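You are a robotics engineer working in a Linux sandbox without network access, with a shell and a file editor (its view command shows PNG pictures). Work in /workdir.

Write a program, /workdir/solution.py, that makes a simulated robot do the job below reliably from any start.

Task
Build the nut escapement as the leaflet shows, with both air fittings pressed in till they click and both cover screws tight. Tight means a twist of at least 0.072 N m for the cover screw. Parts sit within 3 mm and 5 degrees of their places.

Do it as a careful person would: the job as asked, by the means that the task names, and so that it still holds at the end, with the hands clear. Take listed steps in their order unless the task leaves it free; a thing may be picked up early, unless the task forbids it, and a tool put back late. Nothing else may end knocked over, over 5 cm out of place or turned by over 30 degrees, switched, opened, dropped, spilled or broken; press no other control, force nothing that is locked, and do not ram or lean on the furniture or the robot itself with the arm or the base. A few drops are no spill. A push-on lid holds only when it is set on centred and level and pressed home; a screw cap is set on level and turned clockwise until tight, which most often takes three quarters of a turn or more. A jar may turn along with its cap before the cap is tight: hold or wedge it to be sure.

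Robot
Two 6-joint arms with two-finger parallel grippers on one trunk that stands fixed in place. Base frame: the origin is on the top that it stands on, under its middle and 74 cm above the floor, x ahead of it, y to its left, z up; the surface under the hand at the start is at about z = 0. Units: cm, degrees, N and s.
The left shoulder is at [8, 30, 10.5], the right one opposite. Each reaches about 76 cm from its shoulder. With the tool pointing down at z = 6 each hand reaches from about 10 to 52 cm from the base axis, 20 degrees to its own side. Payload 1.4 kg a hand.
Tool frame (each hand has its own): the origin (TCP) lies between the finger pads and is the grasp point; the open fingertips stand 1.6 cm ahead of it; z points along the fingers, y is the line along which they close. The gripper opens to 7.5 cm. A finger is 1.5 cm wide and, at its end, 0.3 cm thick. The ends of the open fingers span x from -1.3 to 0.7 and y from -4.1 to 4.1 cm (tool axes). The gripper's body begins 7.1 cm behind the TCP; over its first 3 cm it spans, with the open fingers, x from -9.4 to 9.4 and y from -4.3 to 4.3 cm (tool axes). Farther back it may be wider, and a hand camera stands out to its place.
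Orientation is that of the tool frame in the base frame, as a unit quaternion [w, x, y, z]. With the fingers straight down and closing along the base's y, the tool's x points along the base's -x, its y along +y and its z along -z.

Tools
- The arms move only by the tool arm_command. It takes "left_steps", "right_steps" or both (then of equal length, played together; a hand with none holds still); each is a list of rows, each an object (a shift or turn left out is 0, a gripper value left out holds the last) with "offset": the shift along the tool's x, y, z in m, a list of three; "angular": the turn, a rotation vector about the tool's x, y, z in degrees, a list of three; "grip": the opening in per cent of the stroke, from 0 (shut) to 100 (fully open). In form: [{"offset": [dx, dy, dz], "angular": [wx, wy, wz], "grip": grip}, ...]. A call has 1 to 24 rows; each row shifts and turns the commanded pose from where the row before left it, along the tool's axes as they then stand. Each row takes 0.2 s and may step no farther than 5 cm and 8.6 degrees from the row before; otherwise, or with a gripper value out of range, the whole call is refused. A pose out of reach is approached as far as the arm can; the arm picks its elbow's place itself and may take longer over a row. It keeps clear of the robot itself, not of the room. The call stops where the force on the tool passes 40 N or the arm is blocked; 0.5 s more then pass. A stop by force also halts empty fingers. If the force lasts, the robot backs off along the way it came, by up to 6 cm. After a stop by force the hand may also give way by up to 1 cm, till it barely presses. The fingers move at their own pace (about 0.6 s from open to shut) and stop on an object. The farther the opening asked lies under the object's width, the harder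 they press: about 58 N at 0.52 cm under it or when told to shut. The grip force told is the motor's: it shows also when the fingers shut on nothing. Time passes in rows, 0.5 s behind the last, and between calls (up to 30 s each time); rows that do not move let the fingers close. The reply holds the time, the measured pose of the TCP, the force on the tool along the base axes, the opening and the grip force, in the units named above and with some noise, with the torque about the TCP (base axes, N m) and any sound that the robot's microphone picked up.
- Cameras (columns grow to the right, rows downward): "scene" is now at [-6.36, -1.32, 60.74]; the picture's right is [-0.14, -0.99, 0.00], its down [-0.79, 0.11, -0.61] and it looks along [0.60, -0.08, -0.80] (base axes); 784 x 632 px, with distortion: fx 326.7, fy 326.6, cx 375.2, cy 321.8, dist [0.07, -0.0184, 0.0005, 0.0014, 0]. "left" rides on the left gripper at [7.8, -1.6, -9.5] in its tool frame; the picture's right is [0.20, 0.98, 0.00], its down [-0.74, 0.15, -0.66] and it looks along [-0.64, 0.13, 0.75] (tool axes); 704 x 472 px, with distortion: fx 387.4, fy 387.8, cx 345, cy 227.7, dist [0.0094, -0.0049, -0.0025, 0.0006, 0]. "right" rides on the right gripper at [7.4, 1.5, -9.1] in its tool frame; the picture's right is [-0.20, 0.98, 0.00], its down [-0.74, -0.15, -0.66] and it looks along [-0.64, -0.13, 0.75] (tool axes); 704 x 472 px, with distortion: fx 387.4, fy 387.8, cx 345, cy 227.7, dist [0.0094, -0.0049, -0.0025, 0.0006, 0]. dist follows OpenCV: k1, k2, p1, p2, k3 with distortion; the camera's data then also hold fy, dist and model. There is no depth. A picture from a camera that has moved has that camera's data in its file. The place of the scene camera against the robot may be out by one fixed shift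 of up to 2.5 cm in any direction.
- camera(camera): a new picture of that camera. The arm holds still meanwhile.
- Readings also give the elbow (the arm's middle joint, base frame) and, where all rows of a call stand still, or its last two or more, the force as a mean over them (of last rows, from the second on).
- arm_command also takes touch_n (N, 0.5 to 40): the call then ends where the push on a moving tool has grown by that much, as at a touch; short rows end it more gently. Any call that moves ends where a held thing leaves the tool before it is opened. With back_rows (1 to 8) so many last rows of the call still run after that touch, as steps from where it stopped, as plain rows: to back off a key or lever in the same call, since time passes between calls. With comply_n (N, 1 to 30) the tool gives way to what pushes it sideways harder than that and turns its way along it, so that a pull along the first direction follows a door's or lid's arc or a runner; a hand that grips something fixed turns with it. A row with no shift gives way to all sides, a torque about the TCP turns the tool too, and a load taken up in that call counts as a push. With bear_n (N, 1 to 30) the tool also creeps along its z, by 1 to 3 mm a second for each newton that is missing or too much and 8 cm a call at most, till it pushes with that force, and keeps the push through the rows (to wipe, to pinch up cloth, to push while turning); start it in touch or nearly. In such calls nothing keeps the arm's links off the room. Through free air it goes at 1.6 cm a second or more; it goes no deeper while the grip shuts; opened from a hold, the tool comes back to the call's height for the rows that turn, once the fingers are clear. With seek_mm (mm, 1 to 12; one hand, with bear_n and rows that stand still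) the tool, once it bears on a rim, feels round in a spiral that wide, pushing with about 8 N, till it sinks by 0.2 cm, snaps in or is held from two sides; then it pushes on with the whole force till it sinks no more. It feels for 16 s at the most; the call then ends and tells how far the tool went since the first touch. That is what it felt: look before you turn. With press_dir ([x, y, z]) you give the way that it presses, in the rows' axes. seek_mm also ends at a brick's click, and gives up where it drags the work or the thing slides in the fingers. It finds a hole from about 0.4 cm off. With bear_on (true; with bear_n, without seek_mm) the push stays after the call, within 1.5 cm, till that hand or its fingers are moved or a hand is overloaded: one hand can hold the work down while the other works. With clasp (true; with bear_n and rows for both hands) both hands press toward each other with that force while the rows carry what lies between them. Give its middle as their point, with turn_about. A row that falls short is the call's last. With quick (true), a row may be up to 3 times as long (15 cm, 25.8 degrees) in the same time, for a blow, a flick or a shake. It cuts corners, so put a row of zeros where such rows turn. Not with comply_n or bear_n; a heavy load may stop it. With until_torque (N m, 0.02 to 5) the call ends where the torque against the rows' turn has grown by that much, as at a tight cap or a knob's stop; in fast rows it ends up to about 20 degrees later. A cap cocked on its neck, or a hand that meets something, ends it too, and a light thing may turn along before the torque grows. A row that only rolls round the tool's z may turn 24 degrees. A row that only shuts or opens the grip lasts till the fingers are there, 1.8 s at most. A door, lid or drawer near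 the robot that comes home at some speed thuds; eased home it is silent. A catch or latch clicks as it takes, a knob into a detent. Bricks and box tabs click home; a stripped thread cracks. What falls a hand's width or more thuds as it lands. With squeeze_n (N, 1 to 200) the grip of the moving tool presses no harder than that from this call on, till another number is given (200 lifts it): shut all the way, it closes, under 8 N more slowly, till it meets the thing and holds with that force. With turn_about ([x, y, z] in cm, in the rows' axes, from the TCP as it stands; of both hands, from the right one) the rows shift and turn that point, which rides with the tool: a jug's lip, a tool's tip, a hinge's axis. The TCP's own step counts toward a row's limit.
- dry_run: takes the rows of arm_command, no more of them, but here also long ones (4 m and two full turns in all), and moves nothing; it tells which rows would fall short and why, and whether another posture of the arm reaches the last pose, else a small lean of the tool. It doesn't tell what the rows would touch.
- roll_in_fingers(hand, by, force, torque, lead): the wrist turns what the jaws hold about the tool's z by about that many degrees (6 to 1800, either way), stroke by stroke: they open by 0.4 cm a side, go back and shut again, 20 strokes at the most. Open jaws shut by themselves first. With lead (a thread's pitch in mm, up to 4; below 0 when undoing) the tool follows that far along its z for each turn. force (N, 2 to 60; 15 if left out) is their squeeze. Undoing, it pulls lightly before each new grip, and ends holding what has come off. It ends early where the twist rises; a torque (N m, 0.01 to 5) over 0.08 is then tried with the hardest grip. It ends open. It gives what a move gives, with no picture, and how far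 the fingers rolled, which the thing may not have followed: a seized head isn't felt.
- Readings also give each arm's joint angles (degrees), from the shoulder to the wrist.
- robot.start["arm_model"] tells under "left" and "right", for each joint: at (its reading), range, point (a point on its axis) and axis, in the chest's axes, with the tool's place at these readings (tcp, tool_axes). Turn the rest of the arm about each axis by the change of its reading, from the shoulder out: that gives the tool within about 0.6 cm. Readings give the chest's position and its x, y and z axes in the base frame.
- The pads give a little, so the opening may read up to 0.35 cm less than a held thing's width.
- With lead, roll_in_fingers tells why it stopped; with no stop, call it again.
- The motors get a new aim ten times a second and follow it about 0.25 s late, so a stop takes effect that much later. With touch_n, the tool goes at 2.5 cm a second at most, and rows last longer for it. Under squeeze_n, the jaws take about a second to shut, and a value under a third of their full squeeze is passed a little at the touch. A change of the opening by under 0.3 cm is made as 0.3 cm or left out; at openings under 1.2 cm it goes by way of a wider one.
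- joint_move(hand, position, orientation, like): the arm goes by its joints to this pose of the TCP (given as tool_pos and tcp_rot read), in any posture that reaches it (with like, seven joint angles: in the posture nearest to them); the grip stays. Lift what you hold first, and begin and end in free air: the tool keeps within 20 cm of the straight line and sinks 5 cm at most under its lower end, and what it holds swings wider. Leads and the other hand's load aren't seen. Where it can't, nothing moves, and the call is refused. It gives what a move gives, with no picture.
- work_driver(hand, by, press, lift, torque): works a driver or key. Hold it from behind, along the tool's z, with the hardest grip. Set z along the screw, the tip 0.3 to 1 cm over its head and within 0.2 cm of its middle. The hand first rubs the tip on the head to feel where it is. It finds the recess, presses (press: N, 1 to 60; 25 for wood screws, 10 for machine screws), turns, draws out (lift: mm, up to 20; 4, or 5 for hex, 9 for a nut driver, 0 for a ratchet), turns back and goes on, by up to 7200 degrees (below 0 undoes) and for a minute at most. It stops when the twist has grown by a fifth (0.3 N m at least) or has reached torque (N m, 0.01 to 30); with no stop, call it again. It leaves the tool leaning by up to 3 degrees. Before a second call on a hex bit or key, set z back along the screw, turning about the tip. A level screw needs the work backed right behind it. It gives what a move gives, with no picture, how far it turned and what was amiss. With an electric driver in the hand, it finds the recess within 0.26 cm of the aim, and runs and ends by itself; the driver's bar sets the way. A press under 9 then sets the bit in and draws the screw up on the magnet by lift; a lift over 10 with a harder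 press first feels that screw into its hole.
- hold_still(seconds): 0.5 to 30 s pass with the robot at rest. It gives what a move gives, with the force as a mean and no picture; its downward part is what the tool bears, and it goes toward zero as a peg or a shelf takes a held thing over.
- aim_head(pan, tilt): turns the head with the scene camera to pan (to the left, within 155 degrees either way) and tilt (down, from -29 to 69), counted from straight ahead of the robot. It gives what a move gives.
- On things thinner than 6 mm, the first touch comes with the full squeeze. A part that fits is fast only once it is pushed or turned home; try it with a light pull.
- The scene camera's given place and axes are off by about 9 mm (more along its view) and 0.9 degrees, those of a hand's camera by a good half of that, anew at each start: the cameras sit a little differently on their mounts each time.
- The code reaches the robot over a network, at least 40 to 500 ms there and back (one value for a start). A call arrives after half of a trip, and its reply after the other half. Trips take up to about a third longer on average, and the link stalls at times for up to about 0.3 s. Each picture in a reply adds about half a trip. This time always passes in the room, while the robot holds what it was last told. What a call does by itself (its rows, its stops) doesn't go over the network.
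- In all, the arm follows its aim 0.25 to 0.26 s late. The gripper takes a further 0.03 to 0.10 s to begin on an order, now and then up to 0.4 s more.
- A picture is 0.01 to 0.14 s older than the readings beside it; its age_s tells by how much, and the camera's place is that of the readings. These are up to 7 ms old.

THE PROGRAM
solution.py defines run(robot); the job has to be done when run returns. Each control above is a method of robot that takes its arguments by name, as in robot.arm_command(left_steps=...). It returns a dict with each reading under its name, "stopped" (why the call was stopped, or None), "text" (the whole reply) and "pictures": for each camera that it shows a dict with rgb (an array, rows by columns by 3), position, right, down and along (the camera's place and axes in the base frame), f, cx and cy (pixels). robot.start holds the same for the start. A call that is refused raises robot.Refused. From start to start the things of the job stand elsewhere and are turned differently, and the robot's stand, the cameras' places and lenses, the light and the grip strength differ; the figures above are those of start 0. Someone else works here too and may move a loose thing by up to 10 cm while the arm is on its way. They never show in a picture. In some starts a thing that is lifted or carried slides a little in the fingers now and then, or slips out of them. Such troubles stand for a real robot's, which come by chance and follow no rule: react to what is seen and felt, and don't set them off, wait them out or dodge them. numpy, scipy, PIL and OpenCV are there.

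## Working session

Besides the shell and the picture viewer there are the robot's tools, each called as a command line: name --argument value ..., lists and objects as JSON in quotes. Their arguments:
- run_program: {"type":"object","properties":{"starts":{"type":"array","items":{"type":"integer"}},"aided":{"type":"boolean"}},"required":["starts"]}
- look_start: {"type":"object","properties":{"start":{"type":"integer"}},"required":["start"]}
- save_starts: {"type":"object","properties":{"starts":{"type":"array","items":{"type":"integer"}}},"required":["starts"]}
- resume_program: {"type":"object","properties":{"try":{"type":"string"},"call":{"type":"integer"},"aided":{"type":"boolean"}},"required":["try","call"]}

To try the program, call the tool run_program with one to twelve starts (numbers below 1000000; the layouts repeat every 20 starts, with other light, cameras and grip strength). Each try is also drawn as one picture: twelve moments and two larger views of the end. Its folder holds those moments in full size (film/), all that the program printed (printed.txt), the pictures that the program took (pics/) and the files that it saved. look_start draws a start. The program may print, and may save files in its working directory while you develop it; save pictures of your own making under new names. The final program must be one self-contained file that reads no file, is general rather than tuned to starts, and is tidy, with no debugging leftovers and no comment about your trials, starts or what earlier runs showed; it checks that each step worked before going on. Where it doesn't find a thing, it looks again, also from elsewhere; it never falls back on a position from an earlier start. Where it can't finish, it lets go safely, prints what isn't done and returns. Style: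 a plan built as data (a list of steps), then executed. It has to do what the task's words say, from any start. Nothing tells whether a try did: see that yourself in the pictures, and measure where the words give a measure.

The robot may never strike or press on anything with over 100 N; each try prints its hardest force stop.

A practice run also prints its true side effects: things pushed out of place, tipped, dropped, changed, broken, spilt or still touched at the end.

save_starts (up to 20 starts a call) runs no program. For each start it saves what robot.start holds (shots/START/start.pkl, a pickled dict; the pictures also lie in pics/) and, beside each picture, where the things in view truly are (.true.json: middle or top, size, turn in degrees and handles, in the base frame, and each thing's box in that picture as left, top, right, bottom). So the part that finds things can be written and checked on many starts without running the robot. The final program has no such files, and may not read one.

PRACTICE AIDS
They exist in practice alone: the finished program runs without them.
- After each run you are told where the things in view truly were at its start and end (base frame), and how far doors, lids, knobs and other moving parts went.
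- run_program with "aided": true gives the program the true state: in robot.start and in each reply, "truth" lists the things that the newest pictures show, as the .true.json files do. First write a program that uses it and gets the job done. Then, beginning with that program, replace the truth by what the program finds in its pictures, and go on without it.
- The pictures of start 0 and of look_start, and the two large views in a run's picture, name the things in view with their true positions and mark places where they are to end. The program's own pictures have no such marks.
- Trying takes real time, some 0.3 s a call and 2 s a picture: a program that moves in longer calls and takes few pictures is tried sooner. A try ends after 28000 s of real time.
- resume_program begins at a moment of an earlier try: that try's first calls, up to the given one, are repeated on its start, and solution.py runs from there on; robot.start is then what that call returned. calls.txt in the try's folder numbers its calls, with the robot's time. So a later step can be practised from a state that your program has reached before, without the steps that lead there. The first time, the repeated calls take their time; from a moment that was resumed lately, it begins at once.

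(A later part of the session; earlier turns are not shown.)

run_program --starts '[101,103,104,106,107,109,110,113,115,116,117,119]' --aided true

```text
start 101: the program ran to its end; ended at 1300 s after 453 calls; force stops 0; side effects: none; picture: runs/034_start101/film.png
truly, at the start (base frame, cm): brass wear plate middle [22.8, 14.8, 1.6], turned -117.0 degrees; track rail middle [28.6, 11.8, 1.7], turned -117.0 degrees; track rail middle [32.7, 9.7, 1.7], turned -117.0 degrees; amber cover middle [47.7, 25.3, 0.9], turned -147.0 degrees; white shuttle middle [46.3, -18.5, 1.4], turned 123.0 degrees; red guide middle [28.8, -27.6, 0.9], turned 108.0 degrees; air cylinder middle [28.5, -35.4, 1.4], turned -27.0 degrees; orange sensor middle [22.3, -25.5, 2.6], turned -42.0 degrees; air fitting middle [23.2, -34.6, 0.6], turned 87.0 degrees; cover screw middle [45.2, -32.3, 2.4], turned -94.0 degrees; cover screw middle [44.9, -36.6, 2.4], turned -94.0 degrees; fitting stand middle [38.0, -31.5, 1.2], turned -90.0 degrees; screw holder middle [45.0, -34.5, 1.3], turned -94.0 degrees; cover rest middle [46.5, 15.5, 0.6], turned -90.0 degrees; plate rest middle [26.8, 12.7, 0.6], turned -117.0 degrees; escapement base middle [32.8, -7.8, 2.2], turned -90.0 degrees
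truly, at the end (base frame, cm): brass wear plate middle [22.8, 14.8, 1.6], turned -117.0 degrees; track rail middle [28.6, 11.8, 1.7], turned -117.0 degrees; track rail middle [32.7, 9.7, 1.7], turned -117.0 degrees; amber cover middle [47.7, 25.3, 0.9], turned -147.0 degrees; white shuttle middle [46.3, -18.5, 1.4], turned 123.0 degrees; red guide middle [28.8, -27.6, 0.9], turned 108.0 degrees; air cylinder middle [28.5, -35.4, 1.4], turned -27.0 degrees; orange sensor middle [22.3, -25.5, 2.6], turned -42.0 degrees; air fitting middle [21.0, -39.0, 0.6], turned -126.0 degrees; air fitting middle [23.2, -34.6, 0.6], turned 87.0 degrees; cover screw middle [45.2, -32.3, 2.4], turned -94.0 degrees; cover screw middle [44.9, -36.6, 2.4], turned -94.0 degrees; fitting stand middle [38.0, -31.5, 1.2], turned -90.0 degrees; screw holder middle [45.0, -34.5, 1.3], turned -94.0 degrees; plate rest middle [26.8, 12.7, 0.6], turned -117.0 degrees; escapement base middle [32.8, -7.8, 2.2], turned -90.0 degrees
Setback: the plate is nowhere to be found where it can be grasped.
Setback: the plate is nowhere to be found where it can be grasped.
Setback: the plate is nowhere to be found where it can be grasped.
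Not done: plate, first rail, second rail, guide, shuttle, cylinder, first fitting, second fitting, cover, first screw, second screw, sensor.
fitted 0 pics 209 cpu 266

start 103: the program ran to its end; ended at 864 s after 387 calls; force stops 0; side effects: none; picture: runs/034_start103/film.png
truly, at the start (base frame, cm): brass wear plate middle [22.8, 27.0, 1.6], turned -53.0 degrees; track rail middle [28.0, 30.9, 1.7], turned -53.0 degrees; track rail middle [31.6, 33.7, 1.7], turned -53.0 degrees; amber cover middle [53.4, 36.1, 0.9], turned 6.0 degrees; white shuttle middle [29.6, -23.6, 1.4], turned -112.0 degrees; red guide middle [44.4, -13.8, 0.9], turned 175.0 degrees; air cylinder middle [18.5, -19.9, 1.4], turned -57.0 degrees; orange sensor middle [27.4, -13.6, 2.6], turned 86.0 degrees; air fitting middle [24.6, -29.2, 0.6], turned 54.0 degrees; air fitting middle [50.4, -15.0, 0.6], turned -171.0 degrees; cover screw middle [45.7, -21.6, 2.4], turned -103.0 degrees; cover screw middle [44.7, -25.9, 2.4], turned -103.0 degrees; screw holder middle [45.2, -23.7, 1.3], turned -103.0 degrees; fitting stand middle [38.0, -21.5, 1.2], turned -90.0 degrees; cover rest middle [48.8, 28.6, 0.6], turned -77.0 degrees; plate rest middle [26.4, 29.7, 0.6], turned -53.0 degrees
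truly, at the end (base frame, cm): brass wear plate middle [22.8, 27.0, 1.6], turned -53.0 degrees; track rail middle [28.0, 30.9, 1.7], turned -53.0 degrees; track rail middle [31.6, 33.7, 1.7], turned -53.0 degrees; amber cover middle [53.4, 36.1, 0.9], turned 6.0 degrees; white shuttle middle [29.6, -23.6, 1.4], turned -112.0 degrees; red guide middle [44.4, -13.8, 0.9], turned 175.0 degrees; air cylinder middle [18.5, -19.9, 1.4], turned -57.0 degrees; orange sensor middle [27.4, -13.6, 2.6], turned 86.0 degrees; air fitting middle [24.6, -29.2, 0.6], turned 54.0 degrees; air fitting middle [50.4, -15.0, 0.6], turned -171.0 degrees; cover screw middle [45.7, -21.6, 2.4], turned -103.0 degrees; cover screw middle [44.7, -25.9, 2.4], turned -103.0 degrees; plate rest middle [26.4, 29.7, 0.6], turned -53.0 degrees; fitting stand middle [38.0, -21.5, 1.2], turned -90.0 degrees; screw holder middle [45.2, -23.7, 1.3], turned -103.0 degrees; cover rest middle [48.8, 28.6, 0.6], turned -77.0 degrees
Setback: the plate is nowhere to be found where it can be grasped.
Setback: the plate is nowhere to be found where it can be grasped.
Setback: the plate is nowhere to be found where it can be grasped.
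Not done: plate, first rail, second rail, guide, shuttle, cylinder, first fitting, second fitting, cover, first screw, second screw, sensor.
fitted 0 pics 180 cpu 184

start 104: the program ran to its end; ended at 772 s after 334 calls; force stops 0; side effects: none; picture: runs/034_start104/film.png
truly, at the start (base frame, cm): brass wear plate middle [21.6, 37.4, 1.6], turned -121.0 degrees; track rail middle [27.1, 34.0, 1.7], turned -121.0 degrees; track rail middle [31.1, 31.6, 1.7], turned -121.0 degrees; amber cover middle [51.3, 41.4, 0.9], turned -172.0 degrees; white shuttle middle [17.9, -11.9, 1.4], turned -147.0 degrees; red guide middle [17.9, 2.2, 0.9], turned -156.0 degrees; air cylinder middle [35.5, -27.6, 1.4], turned 104.0 degrees; orange sensor middle [29.2, -4.7, 2.6], turned 155.0 degrees; air fitting middle [34.1, -5.3, 0.6], turned -75.0 degrees; air fitting middle [28.4, -27.5, 0.6], turned -142.0 degrees; cover screw middle [45.9, -8.5, 2.4], turned -77.0 degrees; cover screw middle [46.9, -12.8, 2.4], turned -77.0 degrees; cover rest middle [44.5, 34.6, 0.6], turned -96.0 degrees; bench screwdriver middle [47.2, 17.8, 1.5], turned -86.0 degrees; plate rest middle [25.4, 35.0, 0.6], turned -121.0 degrees; fitting stand middle [37.6, -12.7, 1.2], turned -86.0 degrees
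truly, at the end (base frame, cm): brass wear plate middle [21.6, 37.4, 1.6], turned -121.0 degrees; track rail middle [27.1, 34.0, 1.7], turned -121.0 degrees; track rail middle [31.1, 31.6, 1.7], turned -121.0 degrees; amber cover middle [51.3, 41.4, 0.9], turned -172.0 degrees; white shuttle middle [17.9, -11.9, 1.4], turned -147.0 degrees; red guide middle [17.9, 2.2, 0.9], turned -156.0 degrees; air cylinder middle [35.5, -27.6, 1.4], turned 104.0 degrees; orange sensor middle [29.2, -4.7, 2.6], turned 155.0 degrees; air fitting middle [34.1, -5.3, 0.6], turned -75.0 degrees; air fitting middle [28.4, -27.5, 0.6], turned -142.0 degrees; cover screw middle [45.9, -8.5, 2.4], turned -77.0 degrees; cover screw middle [46.9, -12.8, 2.4], turned -77.0 degrees; plate rest middle [25.4, 35.0, 0.6], turned -121.0 degrees; cover rest middle [44.5, 34.6, 0.6], turned -96.0 degrees; escapement base middle [32.8, 12.2, 2.2], turned -90.0 degrees; fitting stand middle [37.6, -12.7, 1.2], turned -86.0 degrees
Setback: the plate is nowhere to be found where it can be grasped.
Setback: the plate is nowhere to be found where it can be grasped.
Setback: the plate is nowhere to be found where it can be grasped.
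Not done: plate, first rail, second rail, guide, shuttle, cylinder, first fitting, second fitting, cover, first screw, second screw, sensor.
fitted 0 pics 149 cpu 160

start 106: the program ran to its end; ended at 905 s after 373 calls; force stops 0; side effects: none; picture: runs/034_start106/film.png
truly, at the start (base frame, cm): brass wear plate middle [20.9, 15.0, 1.6], turned -83.0 degrees; track rail middle [27.4, 15.7, 1.7], turned -83.0 degrees; track rail middle [31.9, 16.3, 1.7], turned -83.0 degrees; amber cover middle [43.4, 23.3, 2.1], turned 98.0 degrees; white shuttle middle [34.4, -42.2, 1.4], turned 178.0 degrees; red guide middle [18.8, -21.7, 0.9], turned -142.0 degrees; air cylinder middle [23.2, -35.1, 1.4], turned -140.0 degrees; orange sensor middle [56.2, -26.0, 2.6], turned 129.0 degrees; air fitting middle [20.8, -28.4, 0.6], turned -178.0 degrees; air fitting middle [27.6, -16.0, 0.6], turned 11.0 degrees; cover screw middle [44.1, -21.0, 2.4], turned -89.0 degrees; cover screw middle [44.2, -25.4, 2.4], turned -89.0 degrees; fitting stand middle [38.0, -26.5, 1.2], turned -90.0 degrees; cover rest middle [43.1, 25.6, 0.6], turned -117.0 degrees; screw holder middle [44.1, -23.2, 1.3], turned -89.0 degrees; plate rest middle [25.4, 15.5, 0.6], turned -83.0 degrees
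truly, at the end (base frame, cm): brass wear plate middle [20.9, 15.0, 1.6], turned -83.0 degrees; track rail middle [27.4, 15.7, 1.7], turned -83.0 degrees; track rail middle [31.9, 16.3, 1.7], turned -83.0 degrees; amber cover middle [43.4, 23.3, 2.1], turned 98.0 degrees; white shuttle middle [34.4, -42.2, 1.4], turned 178.0 degrees; red guide middle [18.8, -21.7, 0.9], turned -142.0 degrees; air cylinder middle [23.2, -35.1, 1.4], turned -140.0 degrees; orange sensor middle [56.2, -26.0, 2.6], turned 129.0 degrees; air fitting middle [20.8, -28.4, 0.6], turned -178.0 degrees; air fitting middle [27.6, -16.0, 0.6], turned 11.0 degrees; cover screw middle [44.1, -21.0, 2.4], turned -89.0 degrees; cover screw middle [44.2, -25.4, 2.4], turned -89.0 degrees; fitting stand middle [38.0, -26.5, 1.2], turned -90.0 degrees; cover rest middle [43.1, 25.6, 0.6], turned -117.0 degrees; plate rest middle [25.4, 15.5, 0.6], turned -83.0 degrees; screw holder middle [44.1, -23.2, 1.3], turned -89.0 degrees
Setback: the plate is nowhere to be found where it can be grasped.
Setback: the plate is nowhere to be found where it can be grasped.
Setback: the plate is nowhere to be found where it can be grasped.
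Not done: plate, first rail, second rail, guide, shuttle, cylinder, first fitting, second fitting, cover, first screw, second screw, sensor.
fitted 0 pics 171 cpu 173

start 107: the program ran to its end; ended at 1047 s after 407 calls; force stops 0; side effects: none; picture: runs/034_start107/film.png
truly, at the start (base frame, cm): brass wear plate middle [20.5, 20.9, 1.6], turned -62.0 degrees; track rail middle [26.3, 24.0, 1.7], turned -62.0 degrees; track rail middle [30.3, 26.2, 1.7], turned -62.0 degrees; amber cover middle [46.6, 25.8, 1.8], turned -86.0 degrees; white shuttle middle [30.9, -26.8, 1.4], turned 5.0 degrees; red guide middle [19.1, -19.8, 0.9], turned 115.0 degrees; air cylinder middle [30.8, -41.8, 1.4], turned -34.0 degrees; orange sensor middle [26.3, -17.7, 2.6], turned -139.0 degrees; air fitting middle [51.3, -31.4, 0.6], turned 15.0 degrees; air fitting middle [23.8, -25.4, 0.6], turned -168.0 degrees; cover screw middle [48.0, -25.8, 2.4], turned -87.0 degrees; fitting stand middle [38.0, -26.5, 1.2], turned -90.0 degrees; cover rest middle [42.8, 21.5, 0.6], turned -90.0 degrees; screw holder middle [47.9, -23.6, 1.3], turned -87.0 degrees; plate rest middle [24.5, 23.1, 0.6], turned -62.0 degrees; bench screwdriver middle [48.9, -5.5, 1.5], turned -111.0 degrees
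truly, at the end (base frame, cm): brass wear plate middle [20.5, 20.9, 1.6], turned -62.0 degrees; track rail middle [26.3, 24.0, 1.7], turned -62.0 degrees; track rail middle [30.3, 26.2, 1.7], turned -62.0 degrees; amber cover middle [46.6, 25.8, 1.8], turned -86.0 degrees; white shuttle middle [30.9, -26.8, 1.4], turned 5.0 degrees; red guide middle [19.1, -19.8, 0.9], turned 115.0 degrees; air cylinder middle [30.8, -41.8, 1.4], turned -34.0 degrees; orange sensor middle [26.3, -17.7, 2.6], turned -139.0 degrees; air fitting middle [51.3, -31.4, 0.6], turned 15.0 degrees; air fitting middle [23.8, -25.4, 0.6], turned -168.0 degrees; plate rest middle [24.5, 23.1, 0.6], turned -62.0 degrees; fitting stand middle [38.0, -26.5, 1.2], turned -90.0 degrees; cover rest middle [42.8, 21.5, 0.6], turned -90.0 degrees; screw holder middle [47.9, -23.6, 1.3], turned -87.0 degrees
Setback: the plate is nowhere to be found where it can be grasped.
Setback: the plate is nowhere to be found where it can be grasped.
Setback: the plate is nowhere to be found where it can be grasped.
Not done: plate, first rail, second rail, guide, shuttle, cylinder, first fitting, second fitting, cover, first screw, second screw, sensor.
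fitted 0 pics 183 cpu 189

start 109: the program ran to its end; ended at 1065 s after 450 calls; force stops 0; side effects: none; picture: runs/034_start109/film.png
truly, at the start (base frame, cm): brass wear plate middle [26.4, 31.1, 1.6], turned -125.0 degrees; track rail middle [31.7, 27.3, 1.7], turned -125.0 degrees; track rail middle [35.5, 24.7, 1.7], turned -125.0 degrees; amber cover middle [44.2, 41.3, 0.9], turned -106.0 degrees; white shuttle middle [17.8, -2.0, 1.4], turned 135.0 degrees; red guide middle [18.6, 15.9, 0.9], turned -60.0 degrees; air cylinder middle [26.6, -10.3, 1.4], turned -20.0 degrees; orange sensor middle [52.5, -15.8, 2.6], turned -114.0 degrees; air fitting middle [31.6, -14.1, 0.6], turned 99.0 degrees; air fitting middle [28.8, -25.5, 0.6], turned 23.0 degrees; cover screw middle [44.6, -13.1, 2.4], turned -80.0 degrees; cover screw middle [45.4, -17.4, 2.4], turned -80.0 degrees; cover rest middle [44.8, 31.2, 0.6], turned -101.0 degrees; plate rest middle [30.1, 28.5, 0.6], turned -125.0 degrees; fitting stand middle [38.0, -16.5, 1.2], turned -90.0 degrees; screw holder middle [45.0, -15.3, 1.3], turned -80.0 degrees
truly, at the end (base frame, cm): brass wear plate middle [26.4, 31.1, 1.6], turned -125.0 degrees; track rail middle [31.7, 27.3, 1.7], turned -125.0 degrees; track rail middle [35.5, 24.7, 1.7], turned -125.0 degrees; amber cover middle [44.2, 41.3, 0.9], turned -106.0 degrees; white shuttle middle [17.8, -2.0, 1.4], turned 135.0 degrees; red guide middle [18.6, 15.9, 0.9], turned -60.0 degrees; air cylinder middle [26.6, -10.3, 1.4], turned -20.0 degrees; orange sensor middle [52.5, -15.8, 2.6], turned -114.0 degrees; air fitting middle [31.6, -14.1, 0.6], turned 99.0 degrees; air fitting middle [28.8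, -25.5, 0.6], turned 23.0 degrees; cover screw middle [44.6, -13.1, 2.4], turned -80.0 degrees; cover screw middle [45.4, -17.4, 2.4], turned -80.0 degrees; plate rest middle [30.1, 28.5, 0.6], turned -125.0 degrees; cover rest middle [44.8, 31.2, 0.6], turned -101.0 degrees; fitting stand middle [38.0, -16.5, 1.2], turned -90.0 degrees; screw holder middle [45.0, -15.3, 1.3], turned -80.0 degrees
Setback: the plate is nowhere to be found where it can be grasped.
Setback: the plate is nowhere to be found where it can be grasped.
Setback: the plate is nowhere to be found where it can be grasped.
Not done: plate, first rail, second rail, guide, shuttle, cylinder, first fitting, second fitting, cover, first screw, second screw, sensor.
fitted 0 pics 197 cpu 210

start 110: the program ran to its end; ended at 1155 s after 449 calls; force stops 0; side effects: none; picture: runs/034_start110/film.png
truly, at the start (base frame, cm): brass wear plate middle [16.4, 23.6, 1.6], turned -67.0 degrees; track rail middle [22.4, 26.1, 1.7], turned -67.0 degrees; track rail middle [26.6, 27.9, 1.7], turned -67.0 degrees; amber cover middle [47.1, 31.4, 2.1], turned -75.0 degrees; white shuttle middle [19.2, -15.1, 1.4], turned 60.0 degrees; red guide middle [18.0, 3.1, 0.9], turned 74.0 degrees; air cylinder middle [21.2, -25.9, 1.4], turned -86.0 degrees; orange sensor middle [36.1, -32.5, 2.6], turned 88.0 degrees; air fitting middle [17.7, 9.3, 0.6], turned 133.0 degrees; air fitting middle [31.3, -27.0, 0.6], turned 120.0 degrees; cover screw middle [46.0, -22.7, 2.4], turned -108.0 degrees; cover screw middle [44.6, -26.9, 2.4], turned -108.0 degrees; screw holder middle [45.3, -24.8, 1.3], turned -108.0 degrees; fitting stand middle [38.0, -21.5, 1.2], turned -90.0 degrees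; cover rest middle [48.1, 30.1, 0.6], turned -60.0 degrees; plate rest middle [20.5, 25.3, 0.6], turned -67.0 degrees
truly, at the end (base frame, cm): brass wear plate middle [16.4, 23.6, 1.6], turned -67.0 degrees; track rail middle [22.4, 26.1, 1.7], turned -67.0 degrees; track rail middle [26.6, 27.9, 1.7], turned -67.0 degrees; amber cover middle [47.1, 31.4, 2.1], turned -75.0 degrees; white shuttle middle [19.2, -15.1, 1.4], turned 60.0 degrees; red guide middle [18.0, 3.1, 0.9], turned 74.0 degrees; air cylinder middle [21.2, -25.9, 1.4], turned -86.0 degrees; orange sensor middle [36.1, -32.5, 2.6], turned 88.0 degrees; air fitting middle [17.7, 9.3, 0.6], turned 133.0 degrees; air fitting middle [31.3, -27.0, 0.6], turned 120.0 degrees; cover screw middle [46.0, -22.7, 2.4], turned -108.0 degrees; cover screw middle [44.6, -26.9, 2.4], turned -108.0 degrees; plate rest middle [20.5, 25.3, 0.6], turned -67.0 degrees; fitting stand middle [38.0, -21.5, 1.2], turned -90.0 degrees; cover rest middle [48.1, 30.1, 0.6], turned -60.0 degrees; screw holder middle [45.3, -24.8, 1.3], turned -108.0 degrees
Setback: the plate is nowhere to be found where it can be grasped.
Setback: the plate is nowhere to be found where it can be grasped.
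Setback: the plate is nowhere to be found where it can be grasped.
Not done: plate, first rail, second rail, guide, shuttle, cylinder, first fitting, second fitting, cover, first screw, second screw, sensor.
fitted 0 pics 177 cpu 158

start 113: the program ran to its end; ended at 1154 s after 403 calls; force stops 0; side effects: none; picture: runs/034_start113/film.png
truly, at the start (base frame, cm): brass wear plate middle [17.5, 47.0, 1.6], turned -95.0 degrees; track rail middle [24.0, 46.5, 1.7], turned -95.0 degrees; amber cover middle [48.4, 49.9, 1.7], turned -47.0 degrees; white shuttle middle [10.4, -0.2, 1.4], turned -166.0 degrees; red guide middle [18.7, -2.7, 0.9], turned 121.0 degrees; air cylinder middle [28.8, 2.9, 1.4], turned -137.0 degrees; orange sensor middle [26.6, -7.4, 2.6], turned -8.0 degrees; air fitting middle [21.1, -11.3, 0.6], turned 158.0 degrees; air fitting middle [35.5, 10.1, 0.6], turned -101.0 degrees; cover screw middle [47.9, 1.4, 2.4], turned -115.0 degrees; cover screw middle [46.0, -2.6, 2.4], turned -115.0 degrees; bench screwdriver middle [45.2, 19.7, 1.5], turned -89.0 degrees; escapement base middle [32.8, 22.2, 2.2], turned -90.0 degrees; cover rest middle [44.1, 46.3, 0.6], turned -111.0 degrees; leaflet middle [63.5, 16.9, 13.3], turned -94.0 degrees; plate rest middle [22.0, 46.7, 0.6], turned -95.0 degrees
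truly, at the end (base frame, cm): brass wear plate middle [17.5, 47.0, 1.6], turned -95.0 degrees; track rail middle [24.0, 46.5, 1.7], turned -95.0 degrees; track rail middle [28.5, 46.2, 1.7], turned -95.0 degrees; amber cover middle [48.4, 49.9, 1.7], turned -47.0 degrees; white shuttle middle [10.4, -0.2, 1.4], turned -166.0 degrees; red guide middle [18.7, -2.7, 0.9], turned 121.0 degrees; air cylinder middle [28.8, 2.9, 1.4], turned -137.0 degrees; orange sensor middle [26.6, -7.4, 2.6], turned -8.0 degrees; air fitting middle [21.1, -11.3, 0.6], turned 158.0 degrees; air fitting middle [35.5, 10.1, 0.6], turned -101.0 degrees; cover screw middle [47.9, 1.4, 2.4], turned -115.0 degrees; cover screw middle [46.0, -2.6, 2.4], turned -115.0 degrees; plate rest middle [22.0, 46.7, 0.6], turned -95.0 degrees; cover rest middle [44.1, 46.3, 0.6], turned -111.0 degrees; escapement base middle [32.8, 22.2, 2.2], turned -90.0 degrees; bench screwdriver middle [45.2, 19.7, 1.5], turned -89.0 degrees
Setback: the plate is nowhere to be found where it can be grasped.
Setback: the plate is nowhere to be found where it can be grasped.
Setback: the plate is nowhere to be found where it can be grasped.
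Not done: plate, first rail, second rail, guide, shuttle, cylinder, first fitting, second fitting, cover, first screw, second screw, sensor.
fitted 0 pics 183 cpu 257

start 115: the program ran to its end; ended at 900 s after 353 calls; force stops 0; side effects: none; picture: runs/034_start115/film.png
truly, at the start (base frame, cm): brass wear plate middle [21.4, 22.1, 1.6], turned -53.0 degrees; track rail middle [26.6, 26.0, 1.7], turned -53.0 degrees; track rail middle [30.3, 28.8, 1.7], turned -53.0 degrees; amber cover middle [42.0, 25.1, 2.1], turned 86.0 degrees; white shuttle middle [18.9, 5.2, 1.4], turned 178.0 degrees; red guide middle [34.6, -35.7, 0.9], turned 31.0 degrees; air cylinder middle [52.7, -8.7, 1.4], turned 180.0 degrees; orange sensor middle [57.4, -26.0, 2.6], turned 7.0 degrees; air fitting middle [27.8, -24.1, 0.6], turned 102.0 degrees; air fitting middle [29.6, -16.2, 0.6], turned -137.0 degrees; cover screw middle [50.0, -19.6, 2.4], turned -90.0 degrees; cover screw middle [50.1, -24.0, 2.4], turned -90.0 degrees; cover rest middle [40.4, 22.8, 0.6], turned -113.0 degrees; fitting stand middle [38.0, -21.5, 1.2], turned -90.0 degrees; screw holder middle [50.0, -21.8, 1.3], turned -90.0 degrees; plate rest middle [25.0, 24.8, 0.6], turned -53.0 degrees
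truly, at the end (base frame, cm): brass wear plate middle [21.4, 22.1, 1.6], turned -53.0 degrees; track rail middle [26.6, 26.0, 1.7], turned -53.0 degrees; track rail middle [30.3, 28.8, 1.7], turned -53.0 degrees; amber cover middle [42.0, 25.1, 2.1], turned 86.0 degrees; white shuttle middle [18.9, 5.2, 1.4], turned 178.0 degrees; red guide middle [34.6, -35.7, 0.9], turned 31.0 degrees; air cylinder middle [52.7, -8.7, 1.4], turned 180.0 degrees; orange sensor middle [57.4, -26.0, 2.6], turned 7.0 degrees; air fitting middle [27.8, -24.1, 0.6], turned 102.0 degrees; air fitting middle [29.6, -16.2, 0.6], turned -137.0 degrees; cover screw middle [50.0, -19.6, 2.4], turned -90.0 degrees; plate rest middle [25.0, 24.8, 0.6], turned -53.0 degrees; cover rest middle [40.4, 22.8, 0.6], turned -113.0 degrees; fitting stand middle [38.0, -21.5, 1.2], turned -90.0 degrees; screw holder middle [50.0, -21.8, 1.3], turned -90.0 degrees
Setback: the plate is nowhere to be found where it can be grasped.
Setback: the plate is nowhere to be found where it can be grasped.
Setback: the plate is nowhere to be found where it can be grasped.
Not done: plate, first rail, second rail, guide, shuttle, cylinder, first fitting, second fitting, cover, first screw, second screw, sensor.
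fitted 0 pics 161 cpu 176

start 116: the program ran to its end; ended at 864 s after 419 calls; force stops 0; side effects: none; picture: runs/034_start116/film.png
truly, at the start (base frame, cm): brass wear plate middle [14.6, 23.5, 1.6], turned -89.0 degrees; track rail middle [21.0, 23.6, 1.7], turned -89.0 degrees; track rail middle [25.6, 23.7, 1.7], turned -89.0 degrees; amber cover middle [37.4, 33.0, 1.5], turned -57.0 degrees; white shuttle middle [35.4, -42.9, 1.4], turned -98.0 degrees; red guide middle [21.3, -19.8, 0.9], turned -135.0 degrees; air cylinder middle [22.7, -37.5, 1.4], turned 98.0 degrees; orange sensor middle [27.3, -18.3, 2.6], turned 169.0 degrees; air fitting middle [13.0, 2.3, 0.6], turned 162.0 degrees; air fitting middle [38.1, -13.8, 0.6], turned 36.0 degrees; cover screw middle [40.4, -23.5, 2.4], turned -84.0 degrees; cover screw middle [40.8, -27.9, 2.4], turned -84.0 degrees; screw holder middle [40.6, -25.7, 1.3], turned -84.0 degrees; fitting stand middle [33.0, -26.5, 1.2], turned -90.0 degrees; cover rest middle [36.8, 23.4, 0.6], turned -62.0 degrees; plate rest middle [19.0, 23.6, 0.6], turned -89.0 degrees
truly, at the end (base frame, cm): brass wear plate middle [14.6, 23.5, 1.6], turned -89.0 degrees; track rail middle [21.0, 23.6, 1.7], turned -89.0 degrees; track rail middle [25.6, 23.7, 1.7], turned -89.0 degrees; amber cover middle [37.4, 33.0, 1.5], turned -57.0 degrees; white shuttle middle [35.4, -42.9, 1.4], turned -98.0 degrees; red guide middle [21.3, -19.8, 0.9], turned -135.0 degrees; air cylinder middle [22.7, -37.5, 1.4], turned 98.0 degrees; orange sensor middle [27.3, -18.3, 2.6], turned 169.0 degrees; air fitting middle [13.0, 2.3, 0.6], turned 162.0 degrees; air fitting middle [38.1, -13.8, 0.6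], turned 36.0 degrees; fitting stand middle [33.0, -26.5, 1.2], turned -90.0 degrees; plate rest middle [19.0, 23.6, 0.6], turned -89.0 degrees; screw holder middle [40.6, -25.7, 1.3], turned -84.0 degrees; cover rest middle [36.8, 23.4, 0.6], turned -62.0 degrees
Setback: the plate is nowhere to be found where it can be grasped.
Setback: the plate is nowhere to be found where it can be grasped.
Setback: the plate is nowhere to be found where it can be grasped.
Not done: plate, first rail, second rail, guide, shuttle, cylinder, first fitting, second fitting, cover, first screw, second screw, sensor.
fitted 0 pics 199 cpu 168

start 117: the program ran to its end; ended at 864 s after 352 calls; force stops 0; side effects: none; picture: runs/034_start117/film.png
truly, at the start (base frame, cm): brass wear plate middle [21.4, 28.8, 1.6], turned -98.0 degrees; track rail middle [27.9, 27.9, 1.7], turned -98.0 degrees; track rail middle [32.4, 27.3, 1.7], turned -98.0 degrees; amber cover middle [50.1, 35.8, 1.6], turned -124.0 degrees; white shuttle middle [7.0, -12.1, 1.4], turned -17.0 degrees; red guide middle [49.6, -29.7, 0.9], turned -108.0 degrees; air cylinder middle [29.7, -29.0, 1.4], turned -137.0 degrees; orange sensor middle [31.3, -14.0, 2.6], turned -15.0 degrees; air fitting middle [28.9, -35.8, 0.6], turned 160.0 degrees; air fitting middle [16.8, -15.7, 0.6], turned -105.0 degrees; cover screw middle [46.5, -18.5, 2.4], turned -78.0 degrees; cover screw middle [47.4, -22.8, 2.4], turned -78.0 degrees; cover rest middle [45.6, 28.9, 0.6], turned -97.0 degrees; fitting stand middle [38.0, -21.5, 1.2], turned -90.0 degrees; screw holder middle [47.0, -20.7, 1.3], turned -78.0 degrees; plate rest middle [25.9, 28.2, 0.6], turned -98.0 degrees
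truly, at the end (base frame, cm): brass wear plate middle [21.4, 28.8, 1.6], turned -98.0 degrees; track rail middle [27.9, 27.9, 1.7], turned -98.0 degrees; track rail middle [32.4, 27.3, 1.7], turned -98.0 degrees; amber cover middle [50.1, 35.8, 1.6], turned -124.0 degrees; white shuttle middle [7.0, -12.1, 1.4], turned -17.0 degrees; red guide middle [49.6, -29.7, 0.9], turned -108.0 degrees; air cylinder middle [29.7, -29.0, 1.4], turned -137.0 degrees; orange sensor middle [31.3, -14.0, 2.6], turned -15.0 degrees; air fitting middle [28.9, -35.8, 0.6], turned 160.0 degrees; air fitting middle [16.8, -15.7, 0.6], turned -105.0 degrees; cover screw middle [46.5, -18.5, 2.4], turned -78.0 degrees; cover screw middle [47.4, -22.8, 2.4], turned -78.0 degrees; plate rest middle [25.9, 28.2, 0.6], turned -98.0 degrees; cover rest middle [45.6, 28.9, 0.6], turned -97.0 degrees; fitting stand middle [38.0, -21.5, 1.2], turned -90.0 degrees; screw holder middle [47.0, -20.7, 1.3], turned -78.0 degrees
Setback: the plate is nowhere to be found where it can be grasped.
Setback: the plate is nowhere to be found where it can be grasped.
Setback: the plate is nowhere to be found where it can be grasped.
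Not done: plate, first rail, second rail, guide, shuttle, cylinder, first fitting, second fitting, cover, first screw, second screw, sensor.
fitted 0 pics 161 cpu 184

start 119: the program ran to its end; ended at 760 s after 353 calls; force stops 0; side effects: none; picture: runs/034_start119/film.png
truly, at the start (base frame, cm): brass wear plate middle [15.3, 22.1, 1.6], turned -82.0 degrees; track rail middle [21.7, 23.1, 1.7], turned -82.0 degrees; track rail middle [26.2, 23.7, 1.7], turned -82.0 degrees; amber cover middle [38.1, 26.8, 0.9], turned -103.0 degrees; white shuttle middle [17.1, -21.0, 1.4], turned -39.0 degrees; red guide middle [25.5, -20.2, 0.9], turned -115.0 degrees; air cylinder middle [37.6, -38.6, 1.4], turned 70.0 degrees; orange sensor middle [40.5, -31.9, 2.6], turned 18.0 degrees; air fitting middle [15.3, -29.8, 0.6], turned 162.0 degrees; air fitting middle [15.6, -6.4, 0.6], turned 106.0 degrees; cover screw middle [41.9, -19.5, 2.4], turned -94.0 degrees; cover screw middle [41.6, -23.9, 2.4], turned -94.0 degrees; fitting stand middle [33.0, -26.5, 1.2], turned -90.0 degrees; screw holder middle [41.8, -21.7, 1.3], turned -94.0 degrees; cover rest middle [43.2, 18.8, 0.6], turned -56.0 degrees; plate rest middle [19.7, 22.8, 0.6], turned -82.0 degrees
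truly, at the end (base frame, cm): brass wear plate middle [15.3, 22.1, 1.6], turned -82.0 degrees; track rail middle [21.7, 23.1, 1.7], turned -82.0 degrees; track rail middle [26.2, 23.7, 1.7], turned -82.0 degrees; amber cover middle [38.1, 26.8, 0.9], turned -103.0 degrees; white shuttle middle [17.1, -21.0, 1.4], turned -39.0 degrees; red guide middle [25.5, -20.2, 0.9], turned -115.0 degrees; air cylinder middle [37.6, -38.6, 1.4], turned 70.0 degrees; orange sensor middle [40.5, -31.9, 2.6], turned 18.0 degrees; air fitting middle [15.3, -29.8, 0.6], turned 162.0 degrees; air fitting middle [15.6, -6.4, 0.6], turned 106.0 degrees; cover screw middle [41.9, -19.5, 2.4], turned -94.0 degrees; cover screw middle [41.6, -23.9, 2.4], turned -94.0 degrees; fitting stand middle [33.0, -26.5, 1.2], turned -90.0 degrees; plate rest middle [19.7, 22.8, 0.6], turned -82.0 degrees; screw holder middle [41.8, -21.7, 1.3], turned -94.0 degrees; cover rest middle [43.2, 18.8, 0.6], turned -56.0 degrees
Setback: the plate is nowhere to be found where it can be grasped.
Setback: the plate is nowhere to be found where it can be grasped.
Setback: the plate is nowhere to be found where it can be grasped.
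Not done: plate, first rail, second rail, guide, shuttle, cylinder, first fitting, second fitting, cover, first screw, second screw, sensor.
fitted 0 pics 167 cpu 155
```

```bash
cd /workdir; head -60 runs/034_start104/log.txt | cut -c1-200; diff tmp/dev_bak5/e_world.py dev/e_world.py; diff tmp/dev_bak5/c_vision.py dev/c_vision.py
```

```text
   9.6 #5   base [-0.   -0.   -0.56 -0.48  0.79  0.  ] sup 0.88 in 0.96 out 0.98 vis 1.00 n 645 sd [0.031, 0.095, 0.137]
   9.6 #5   seen leaflet [62.83 11.85 13.35] yaw -87 tilt 0 sup 0.96 in 0.94 out 0.63 vis 1.00  
  19.1 #6   base [-3.18 -0.45  0.01 -4.07  1.82 -0.17] sup 0.86 in 0.93 out 0.97 vis 0.88 n 594 sd [0.011, 0.01, 0.018]
  23.2 #7   base [ 0.02 -0.05 -0.07 -0.29  0.06 -0.48] sup 0.91 in 0.95 out 0.88 vis 0.97 n 614 sd [0.009, 0.014, 0.01]
  26.7 #8   base [-0.15 -0.16 -0.11 -0.59  0.27 -0.06] sup 0.92 in 0.79 out 0.98 vis 0.78 n 484 sd [0.014, 0.007, 0.019]
  40.1 #9   base [ 1.55 -0.63  0.19 -1.17 -4.16  5.14] sup 0.81 in 0.99 out 0.97 vis 0.84 n 529 sd [0.012, 0.007, 0.015]
  44.4 #10   base [-0.13 -0.36 -0.13 -0.29  0.03 -0.07] sup 0.77 in 0.94 out 0.58 vis 0.92 n 616 sd [0.015, 0.012, 0.012]
  47.3 #11   base [-0.02 -0.34 -0.12 -0.35  0.43  0.38] sup 0.84 in 0.97 out 0.97 vis 0.83 n 530 sd [0.006, 0.011, 0.014]
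  47.3 #11   seen leaflet [64.84 14.18 13.38] yaw -86 tilt 0 sup 0.96 in 0.94 out 0.63 vis 1.00  
  47.3 #11   seen guide [20.11  2.06  0.83] yaw 25 tilt 0 sup 0.94 in 0.94 out 0.99 vis 1.00  
  47.3 #11   seen driver [48.63 17.62  1.59] yaw -88 tilt 0 sup 0.83 in 0.82 out 0.99 vis 0.99  
  47.3 #11   seen plate [23.31 37.22  1.46] yaw 59 tilt 0 sup 0.93 in 0.87 out 0.99 vis 1.00  
  47.3 #11   seen stand [ 39.88 -12.58   1.28] yaw -85 tilt 0 sup 0.93 in 0.92 out 0.98 vis 1.00  
  47.3 #11   seen holder [ 48.67 -10.45   1.35] yaw 103 tilt 0 sup 0.93 in 0.87 out 0.98 vis 1.00  
  47.3 #11   seen first rail [28.89 33.86  1.62] yaw 59 tilt 0 sup 0.93 in 0.94 out 0.89 vis 1.00  
  47.3 #11   seen second rail [32.85 31.54  1.61] yaw 59 tilt 0 sup 0.92 in 0.92 out 0.94 vis 1.00  
  47.3 #11   seen cover [52.39 41.15  1.11] yaw -171 tilt 0 sup 0.67 in 0.71 out 0.93 vis 1.00  
  47.3 #11   seen plate rest [27.78 34.75  0.2 ] yaw 59 tilt 1 sup 0.88 in 0.85 out 0.96 vis 0.46  
  47.3 #11   seen cover rest [46.12 34.67  0.42] yaw 84 tilt 0 sup 0.89 in 0.82 out 0.97 vis 1.00  
  47.3 #11   seen shuttle [ 20.19 -12.01   1.45] yaw -147 tilt 0 sup 0.91 in 0.93 out 0.99 vis 1.00  
  47.3 #11   seen cylinder [ 38.11 -27.72   1.33] yaw 104 tilt 0 sup 0.86 in 0.81 out 0.97 vis 1.00  
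  47.3 #11   seen sensor [31.49 -4.69  2.56] yaw 48 tilt 0 sup 0.86 in 0.64 out 0.98 vis 1.00  
  47.3 #11   seen first fitting [36.44 -5.17  0.55] yaw -159 tilt 88 sup 0.88 in 0.81 out 0.94 vis 1.00  
  47.3 #11   seen second fitting [ 31.06 -27.71   0.54] yaw 124 tilt 88 sup 0.83 in 0.84 out 0.99 vis 0.94  
  72.2 #12   seen plate [23.29 37.43  1.59] yaw 60 tilt 0 sup 0.95 in 0.88 out 0.99 vis 1.00  unsure
  72.2 #12   seen first rail [28.93 34.12  1.68] yaw 60 tilt 0 sup 0.95 in 0.78 out 0.99 vis 0.94  unsure
  72.2 #12   seen second rail [32.81 31.69  1.68] yaw 60 tilt 0 sup 0.95 in 0.78 out 0.97 vis 0.93  unsure
  72.2 #12   seen cover rest [46.26 34.77  0.56] yaw 83 tilt 0 sup 0.89 in 0.91 out 0.90 vis 0.72  
  79.2 #13   seen plate [23.11 37.35  1.59] yaw 59 tilt 0 sup 0.95 in 0.91 out 0.98 vis 1.00  unsure
  79.2 #13   seen first rail [28.71 34.04  1.68] yaw 59 tilt 0 sup 0.95 in 0.81 out 0.90 vis 0.81  unsure
  79.2 #13   seen second rail [32.66 31.7   1.68] yaw 59 tilt 0 sup 0.95 in 0.83 out 0.95 vis 0.80  unsure
  84.3 #14   seen plate [23.28 37.36  1.58] yaw 60 tilt 0 sup 0.94 in 0.86 out 0.99 vis 1.00  unsure
  84.3 #14   seen first rail [28.87 34.03  1.7 ] yaw 60 tilt 0 sup 0.95 in 0.98 out 0.96 vis 0.86  unsure
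  84.3 #14   seen second rail [32.83 31.7   1.69] yaw 60 tilt 0 sup 0.95 in 0.84 out 0.98 vis 0.57  unsure
  86.7 #15   seen plate [23.19 37.36  1.6 ] yaw 59 tilt 0 sup 0.95 in 0.88 out 0.99 vis 1.00  unsure
  86.7 #15   seen first rail [28.79 34.04  1.69] yaw 59 tilt 0 sup 0.95 in 0.79 out 0.98 vis 0.92  unsure
  86.7 #15   seen second rail [32.76 31.69  1.69] yaw 59 tilt 0 sup 0.95 in 0.80 out 0.97 vis 0.96  unsure
  86.7 #15   seen cover rest [46.35 34.85  0.56] yaw 83 tilt 0 sup 0.89 in 0.91 out 0.88 vis 0.67  unsure
  91.2 #16   seen plate [23.14 37.35  1.58] yaw 59 tilt 0 sup 0.96 in 0.92 out 0.98 vis 1.00  unsure
  91.2 #16   seen first rail [28.71 34.03  1.68] yaw 59 tilt 0 sup 0.95 in 0.81 out 0.89 vis 0.83  unsure
  91.2 #16   seen second rail [32.65 31.69  1.68] yaw 59 tilt 0 sup 0.95 in 0.82 out 0.95 vis 0.80  unsure
  96.2 #17   seen plate [23.28 37.35  1.58] yaw 60 tilt 0 sup 0.94 in 0.87 out 0.99 vis 1.00  unsure
  96.2 #17   seen first rail [28.88 34.03  1.7 ] yaw 60 tilt 0 sup 0.95 in 0.99 out 0.97 vis 0.82  unsure
  96.2 #17   seen second rail [32.85 31.7   1.69] yaw 59 tilt 0 sup 0.95 in 0.78 out 0.98 vis 0.51  unsure
  96.2 #17   forget plate
  98.7 #18   seen first rail [28.82 34.05  1.69] yaw 59 tilt 0 sup 0.95 in 0.82 out 0.99 vis 0.94  unsure
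  98.7 #18   seen second rail [32.78 31.69  1.69] yaw 59 tilt 0 sup 0.95 in 0.79 out 0.97 vis 0.93  unsure
  98.7 #18   forget plate rest
  98.7 #18   seen cover rest [46.38 34.86  0.56] yaw 83 tilt 0 sup 0.89 in 0.91 out 0.88 vis 0.69  unsure
  98.7 #18   seen plate [23.27 37.39  1.61] yaw 59 tilt 0 sup 0.95 in 0.89 out 0.99 vis 1.00  unsure
  98.7 #18   seen plate rest [27.59 34.93  0.53] yaw 60 tilt 1 sup 0.89 in 0.96 out 0.96 vis 0.34  unsure
  98.7 #19   seen plate [23.24 37.36  1.61] yaw 59 tilt 0 sup 0.96 in 0.88 out 0.99 vis 0.99  unsure
  98.7 #19   seen first rail [28.85 34.06  1.7 ] yaw 59 tilt 0 sup 0.95 in 0.80 out 0.98 vis 0.93  unsure
  98.7 #19   seen second rail [32.81 31.72  1.7 ] yaw 59 tilt 0 sup 0.95 in 0.80 out 0.97 vis 0.91  unsure
  98.7 #19   seen cover rest [46.36 34.89  0.57] yaw 84 tilt 0 sup 0.89 in 0.91 out 0.90 vis 0.71  unsure
 106.1 #20   seen plate [23.16 37.31  1.58] yaw 59 tilt 0 sup 0.96 in 0.90 out 0.98 vis 0.99  unsure
 106.1 #20   seen first rail [28.73 33.98  1.68] yaw 59 tilt 0 sup 0.95 in 0.81 out 0.86 vis 0.82  unsure
 106.1 #20   seen second rail [32.68 31.63  1.68] yaw 59 tilt 0 sup 0.95 in 0.83 out 0.95 vis 0.80  unsure
 111.1 #21   seen plate [23.26 37.32  1.58] yaw 60 tilt 0 sup 0.94 in 0.87 out 0.99 vis 0.99  unsure
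 111.1 #21   seen first rail [28.86 34.    1.7 ] yaw 60 tilt 0 sup 0.95 in 0.97 out 0.96 vis 0.83  unsure
33,34c33,34
<     It is 'confirmed' once seen from close by, and 'sure' if that was clear or from two sides. 'misses' are the spots
<     where it seemed to be and wasn't."""
---
>     It is 'confirmed' once seen from close by, and 'sure' with two of these: seen closely, plainly, from two sides.
>     'misses' are the spots where it seemed to be and wasn't."""
134a135,136
> STUCK = spread_of(0.04, 0.04, 0.04, 4.0, 4.0, 20.0)
> LEDGES = (0.45, 1.22, 2.22)
310c312,313
<         for level, stance in [*itertools.product(LEVELS, thing.stable), *itertools.product((0.0, 1.8), rolled)]:
---
>         on_tip = [(4.6, UPRIGHT)] * (not thing.stands)
>         for level, stance in [*itertools.product(LEVELS, thing.stable), *itertools.product((0.0, 1.8), rolled), *on_tip]:
345c348,349
<         thing.sure = sighting.near and (again or sighting.clear and sighting.match.in_sight > 0.45 and sighting.stance is not None)
---
>         plain = sighting.clear and sighting.match.in_sight > 0.45 and sighting.stance is not None
>         thing.sure = bool(sighting.shot.arm) and sighting.near + again + plain >= 2
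347c351
<         thing.seen_from = eye if sighting.near else None
---
>         thing.seen_from = eye if sighting.shot.arm else None
447c451
<         found = sighting.match.support > 0.55 if aimed_at else sighting.match.support > 0.75 and sighting.match.in_sight > 0.4
---
>         found = sighting.match.support > 0.55 if aimed_at else sighting.match.support > 0.75 and sighting.match.count > 80
470a475,480
> 
>     def is_stuck(self, shot, screw, seat):
>         """Whether the picture shows the screw hanging askew on one of the ledges in its hole."""
>         view, back = self.view(shot, screw, seat), inverse(shot.camera())
>         matches = [best_fit([view], back @ raised(seat, height), carried(STUCK, shift(z=height - 2.4)), 8) for height in LEDGES]
>         return any(match.support > 0.75 and match.count > 25 for match in matches)
266,274c266,276
<             free, seeing = 1 - self.taken, 1 - self.blind
<             slopes = np.array([cv2.dilate(layer, np.ones((step | 1,) * 2, np.uint8)) for layer in self.picture.slopes])
<             layers = np.vstack([(1.4 * slopes - 0.8 * slopes.mean(axis=0)) * seeing + 0.2 * (1 - seeing),
<                                 self.picture.colours * free + 0.4 * self.taken,
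<                                 (1 - self.picture.colours) * free + 0.7 * self.taken]).astype(np.float32)
<             cells = np.array([cv2.GaussianBlur(cv2.blur(layer, (step | 1,) * 2)[::step, ::step], (0, 0), 0.6) for layer in layers])
<             width = TILE // step
<             padded = np.pad(cells, ((0, 0), (width, width), (width, width)), constant_values=0.25)
<             self.stacks[step] = np.lib.stride_tricks.sliding_window_view(padded, (width, width), axis=(1, 2))
---
>             free, seeing = 1 - self.taken, 1 - self.blind.astype(np.float32)
>             box, width = (step | 1,) * 2, TILE // step
>             slopes = [cv2.dilate(layer, np.ones(box, np.uint8)) for layer in self.picture.slopes]
>             clutter = sum(slopes) / DIRECTIONS
>             layers = itertools.chain(((1.4 * layer - 0.8 * clutter) * seeing + 0.2 * (1 - seeing) for layer in slopes),
>                                      (layer * free + 0.4 * self.taken for layer in self.picture.colours),
>                                      ((1 - layer) * free + 0.7 * self.taken for layer in self.picture.colours))
>             cells = np.full((DIRECTIONS + 2 * len(COLOURS), *np.add(free[::step, ::step].shape, 2 * width)), 0.25, np.float32)
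>             for cell, layer in zip(cells, layers):
>                 cell[width:-width, width:-width] = cv2.GaussianBlur(cv2.blur(layer, box)[::step, ::step], (0, 0), 0.6)
>             self.stacks[step] = np.lib.stride_tricks.sliding_window_view(cells, (width, width), axis=(1, 2))
```

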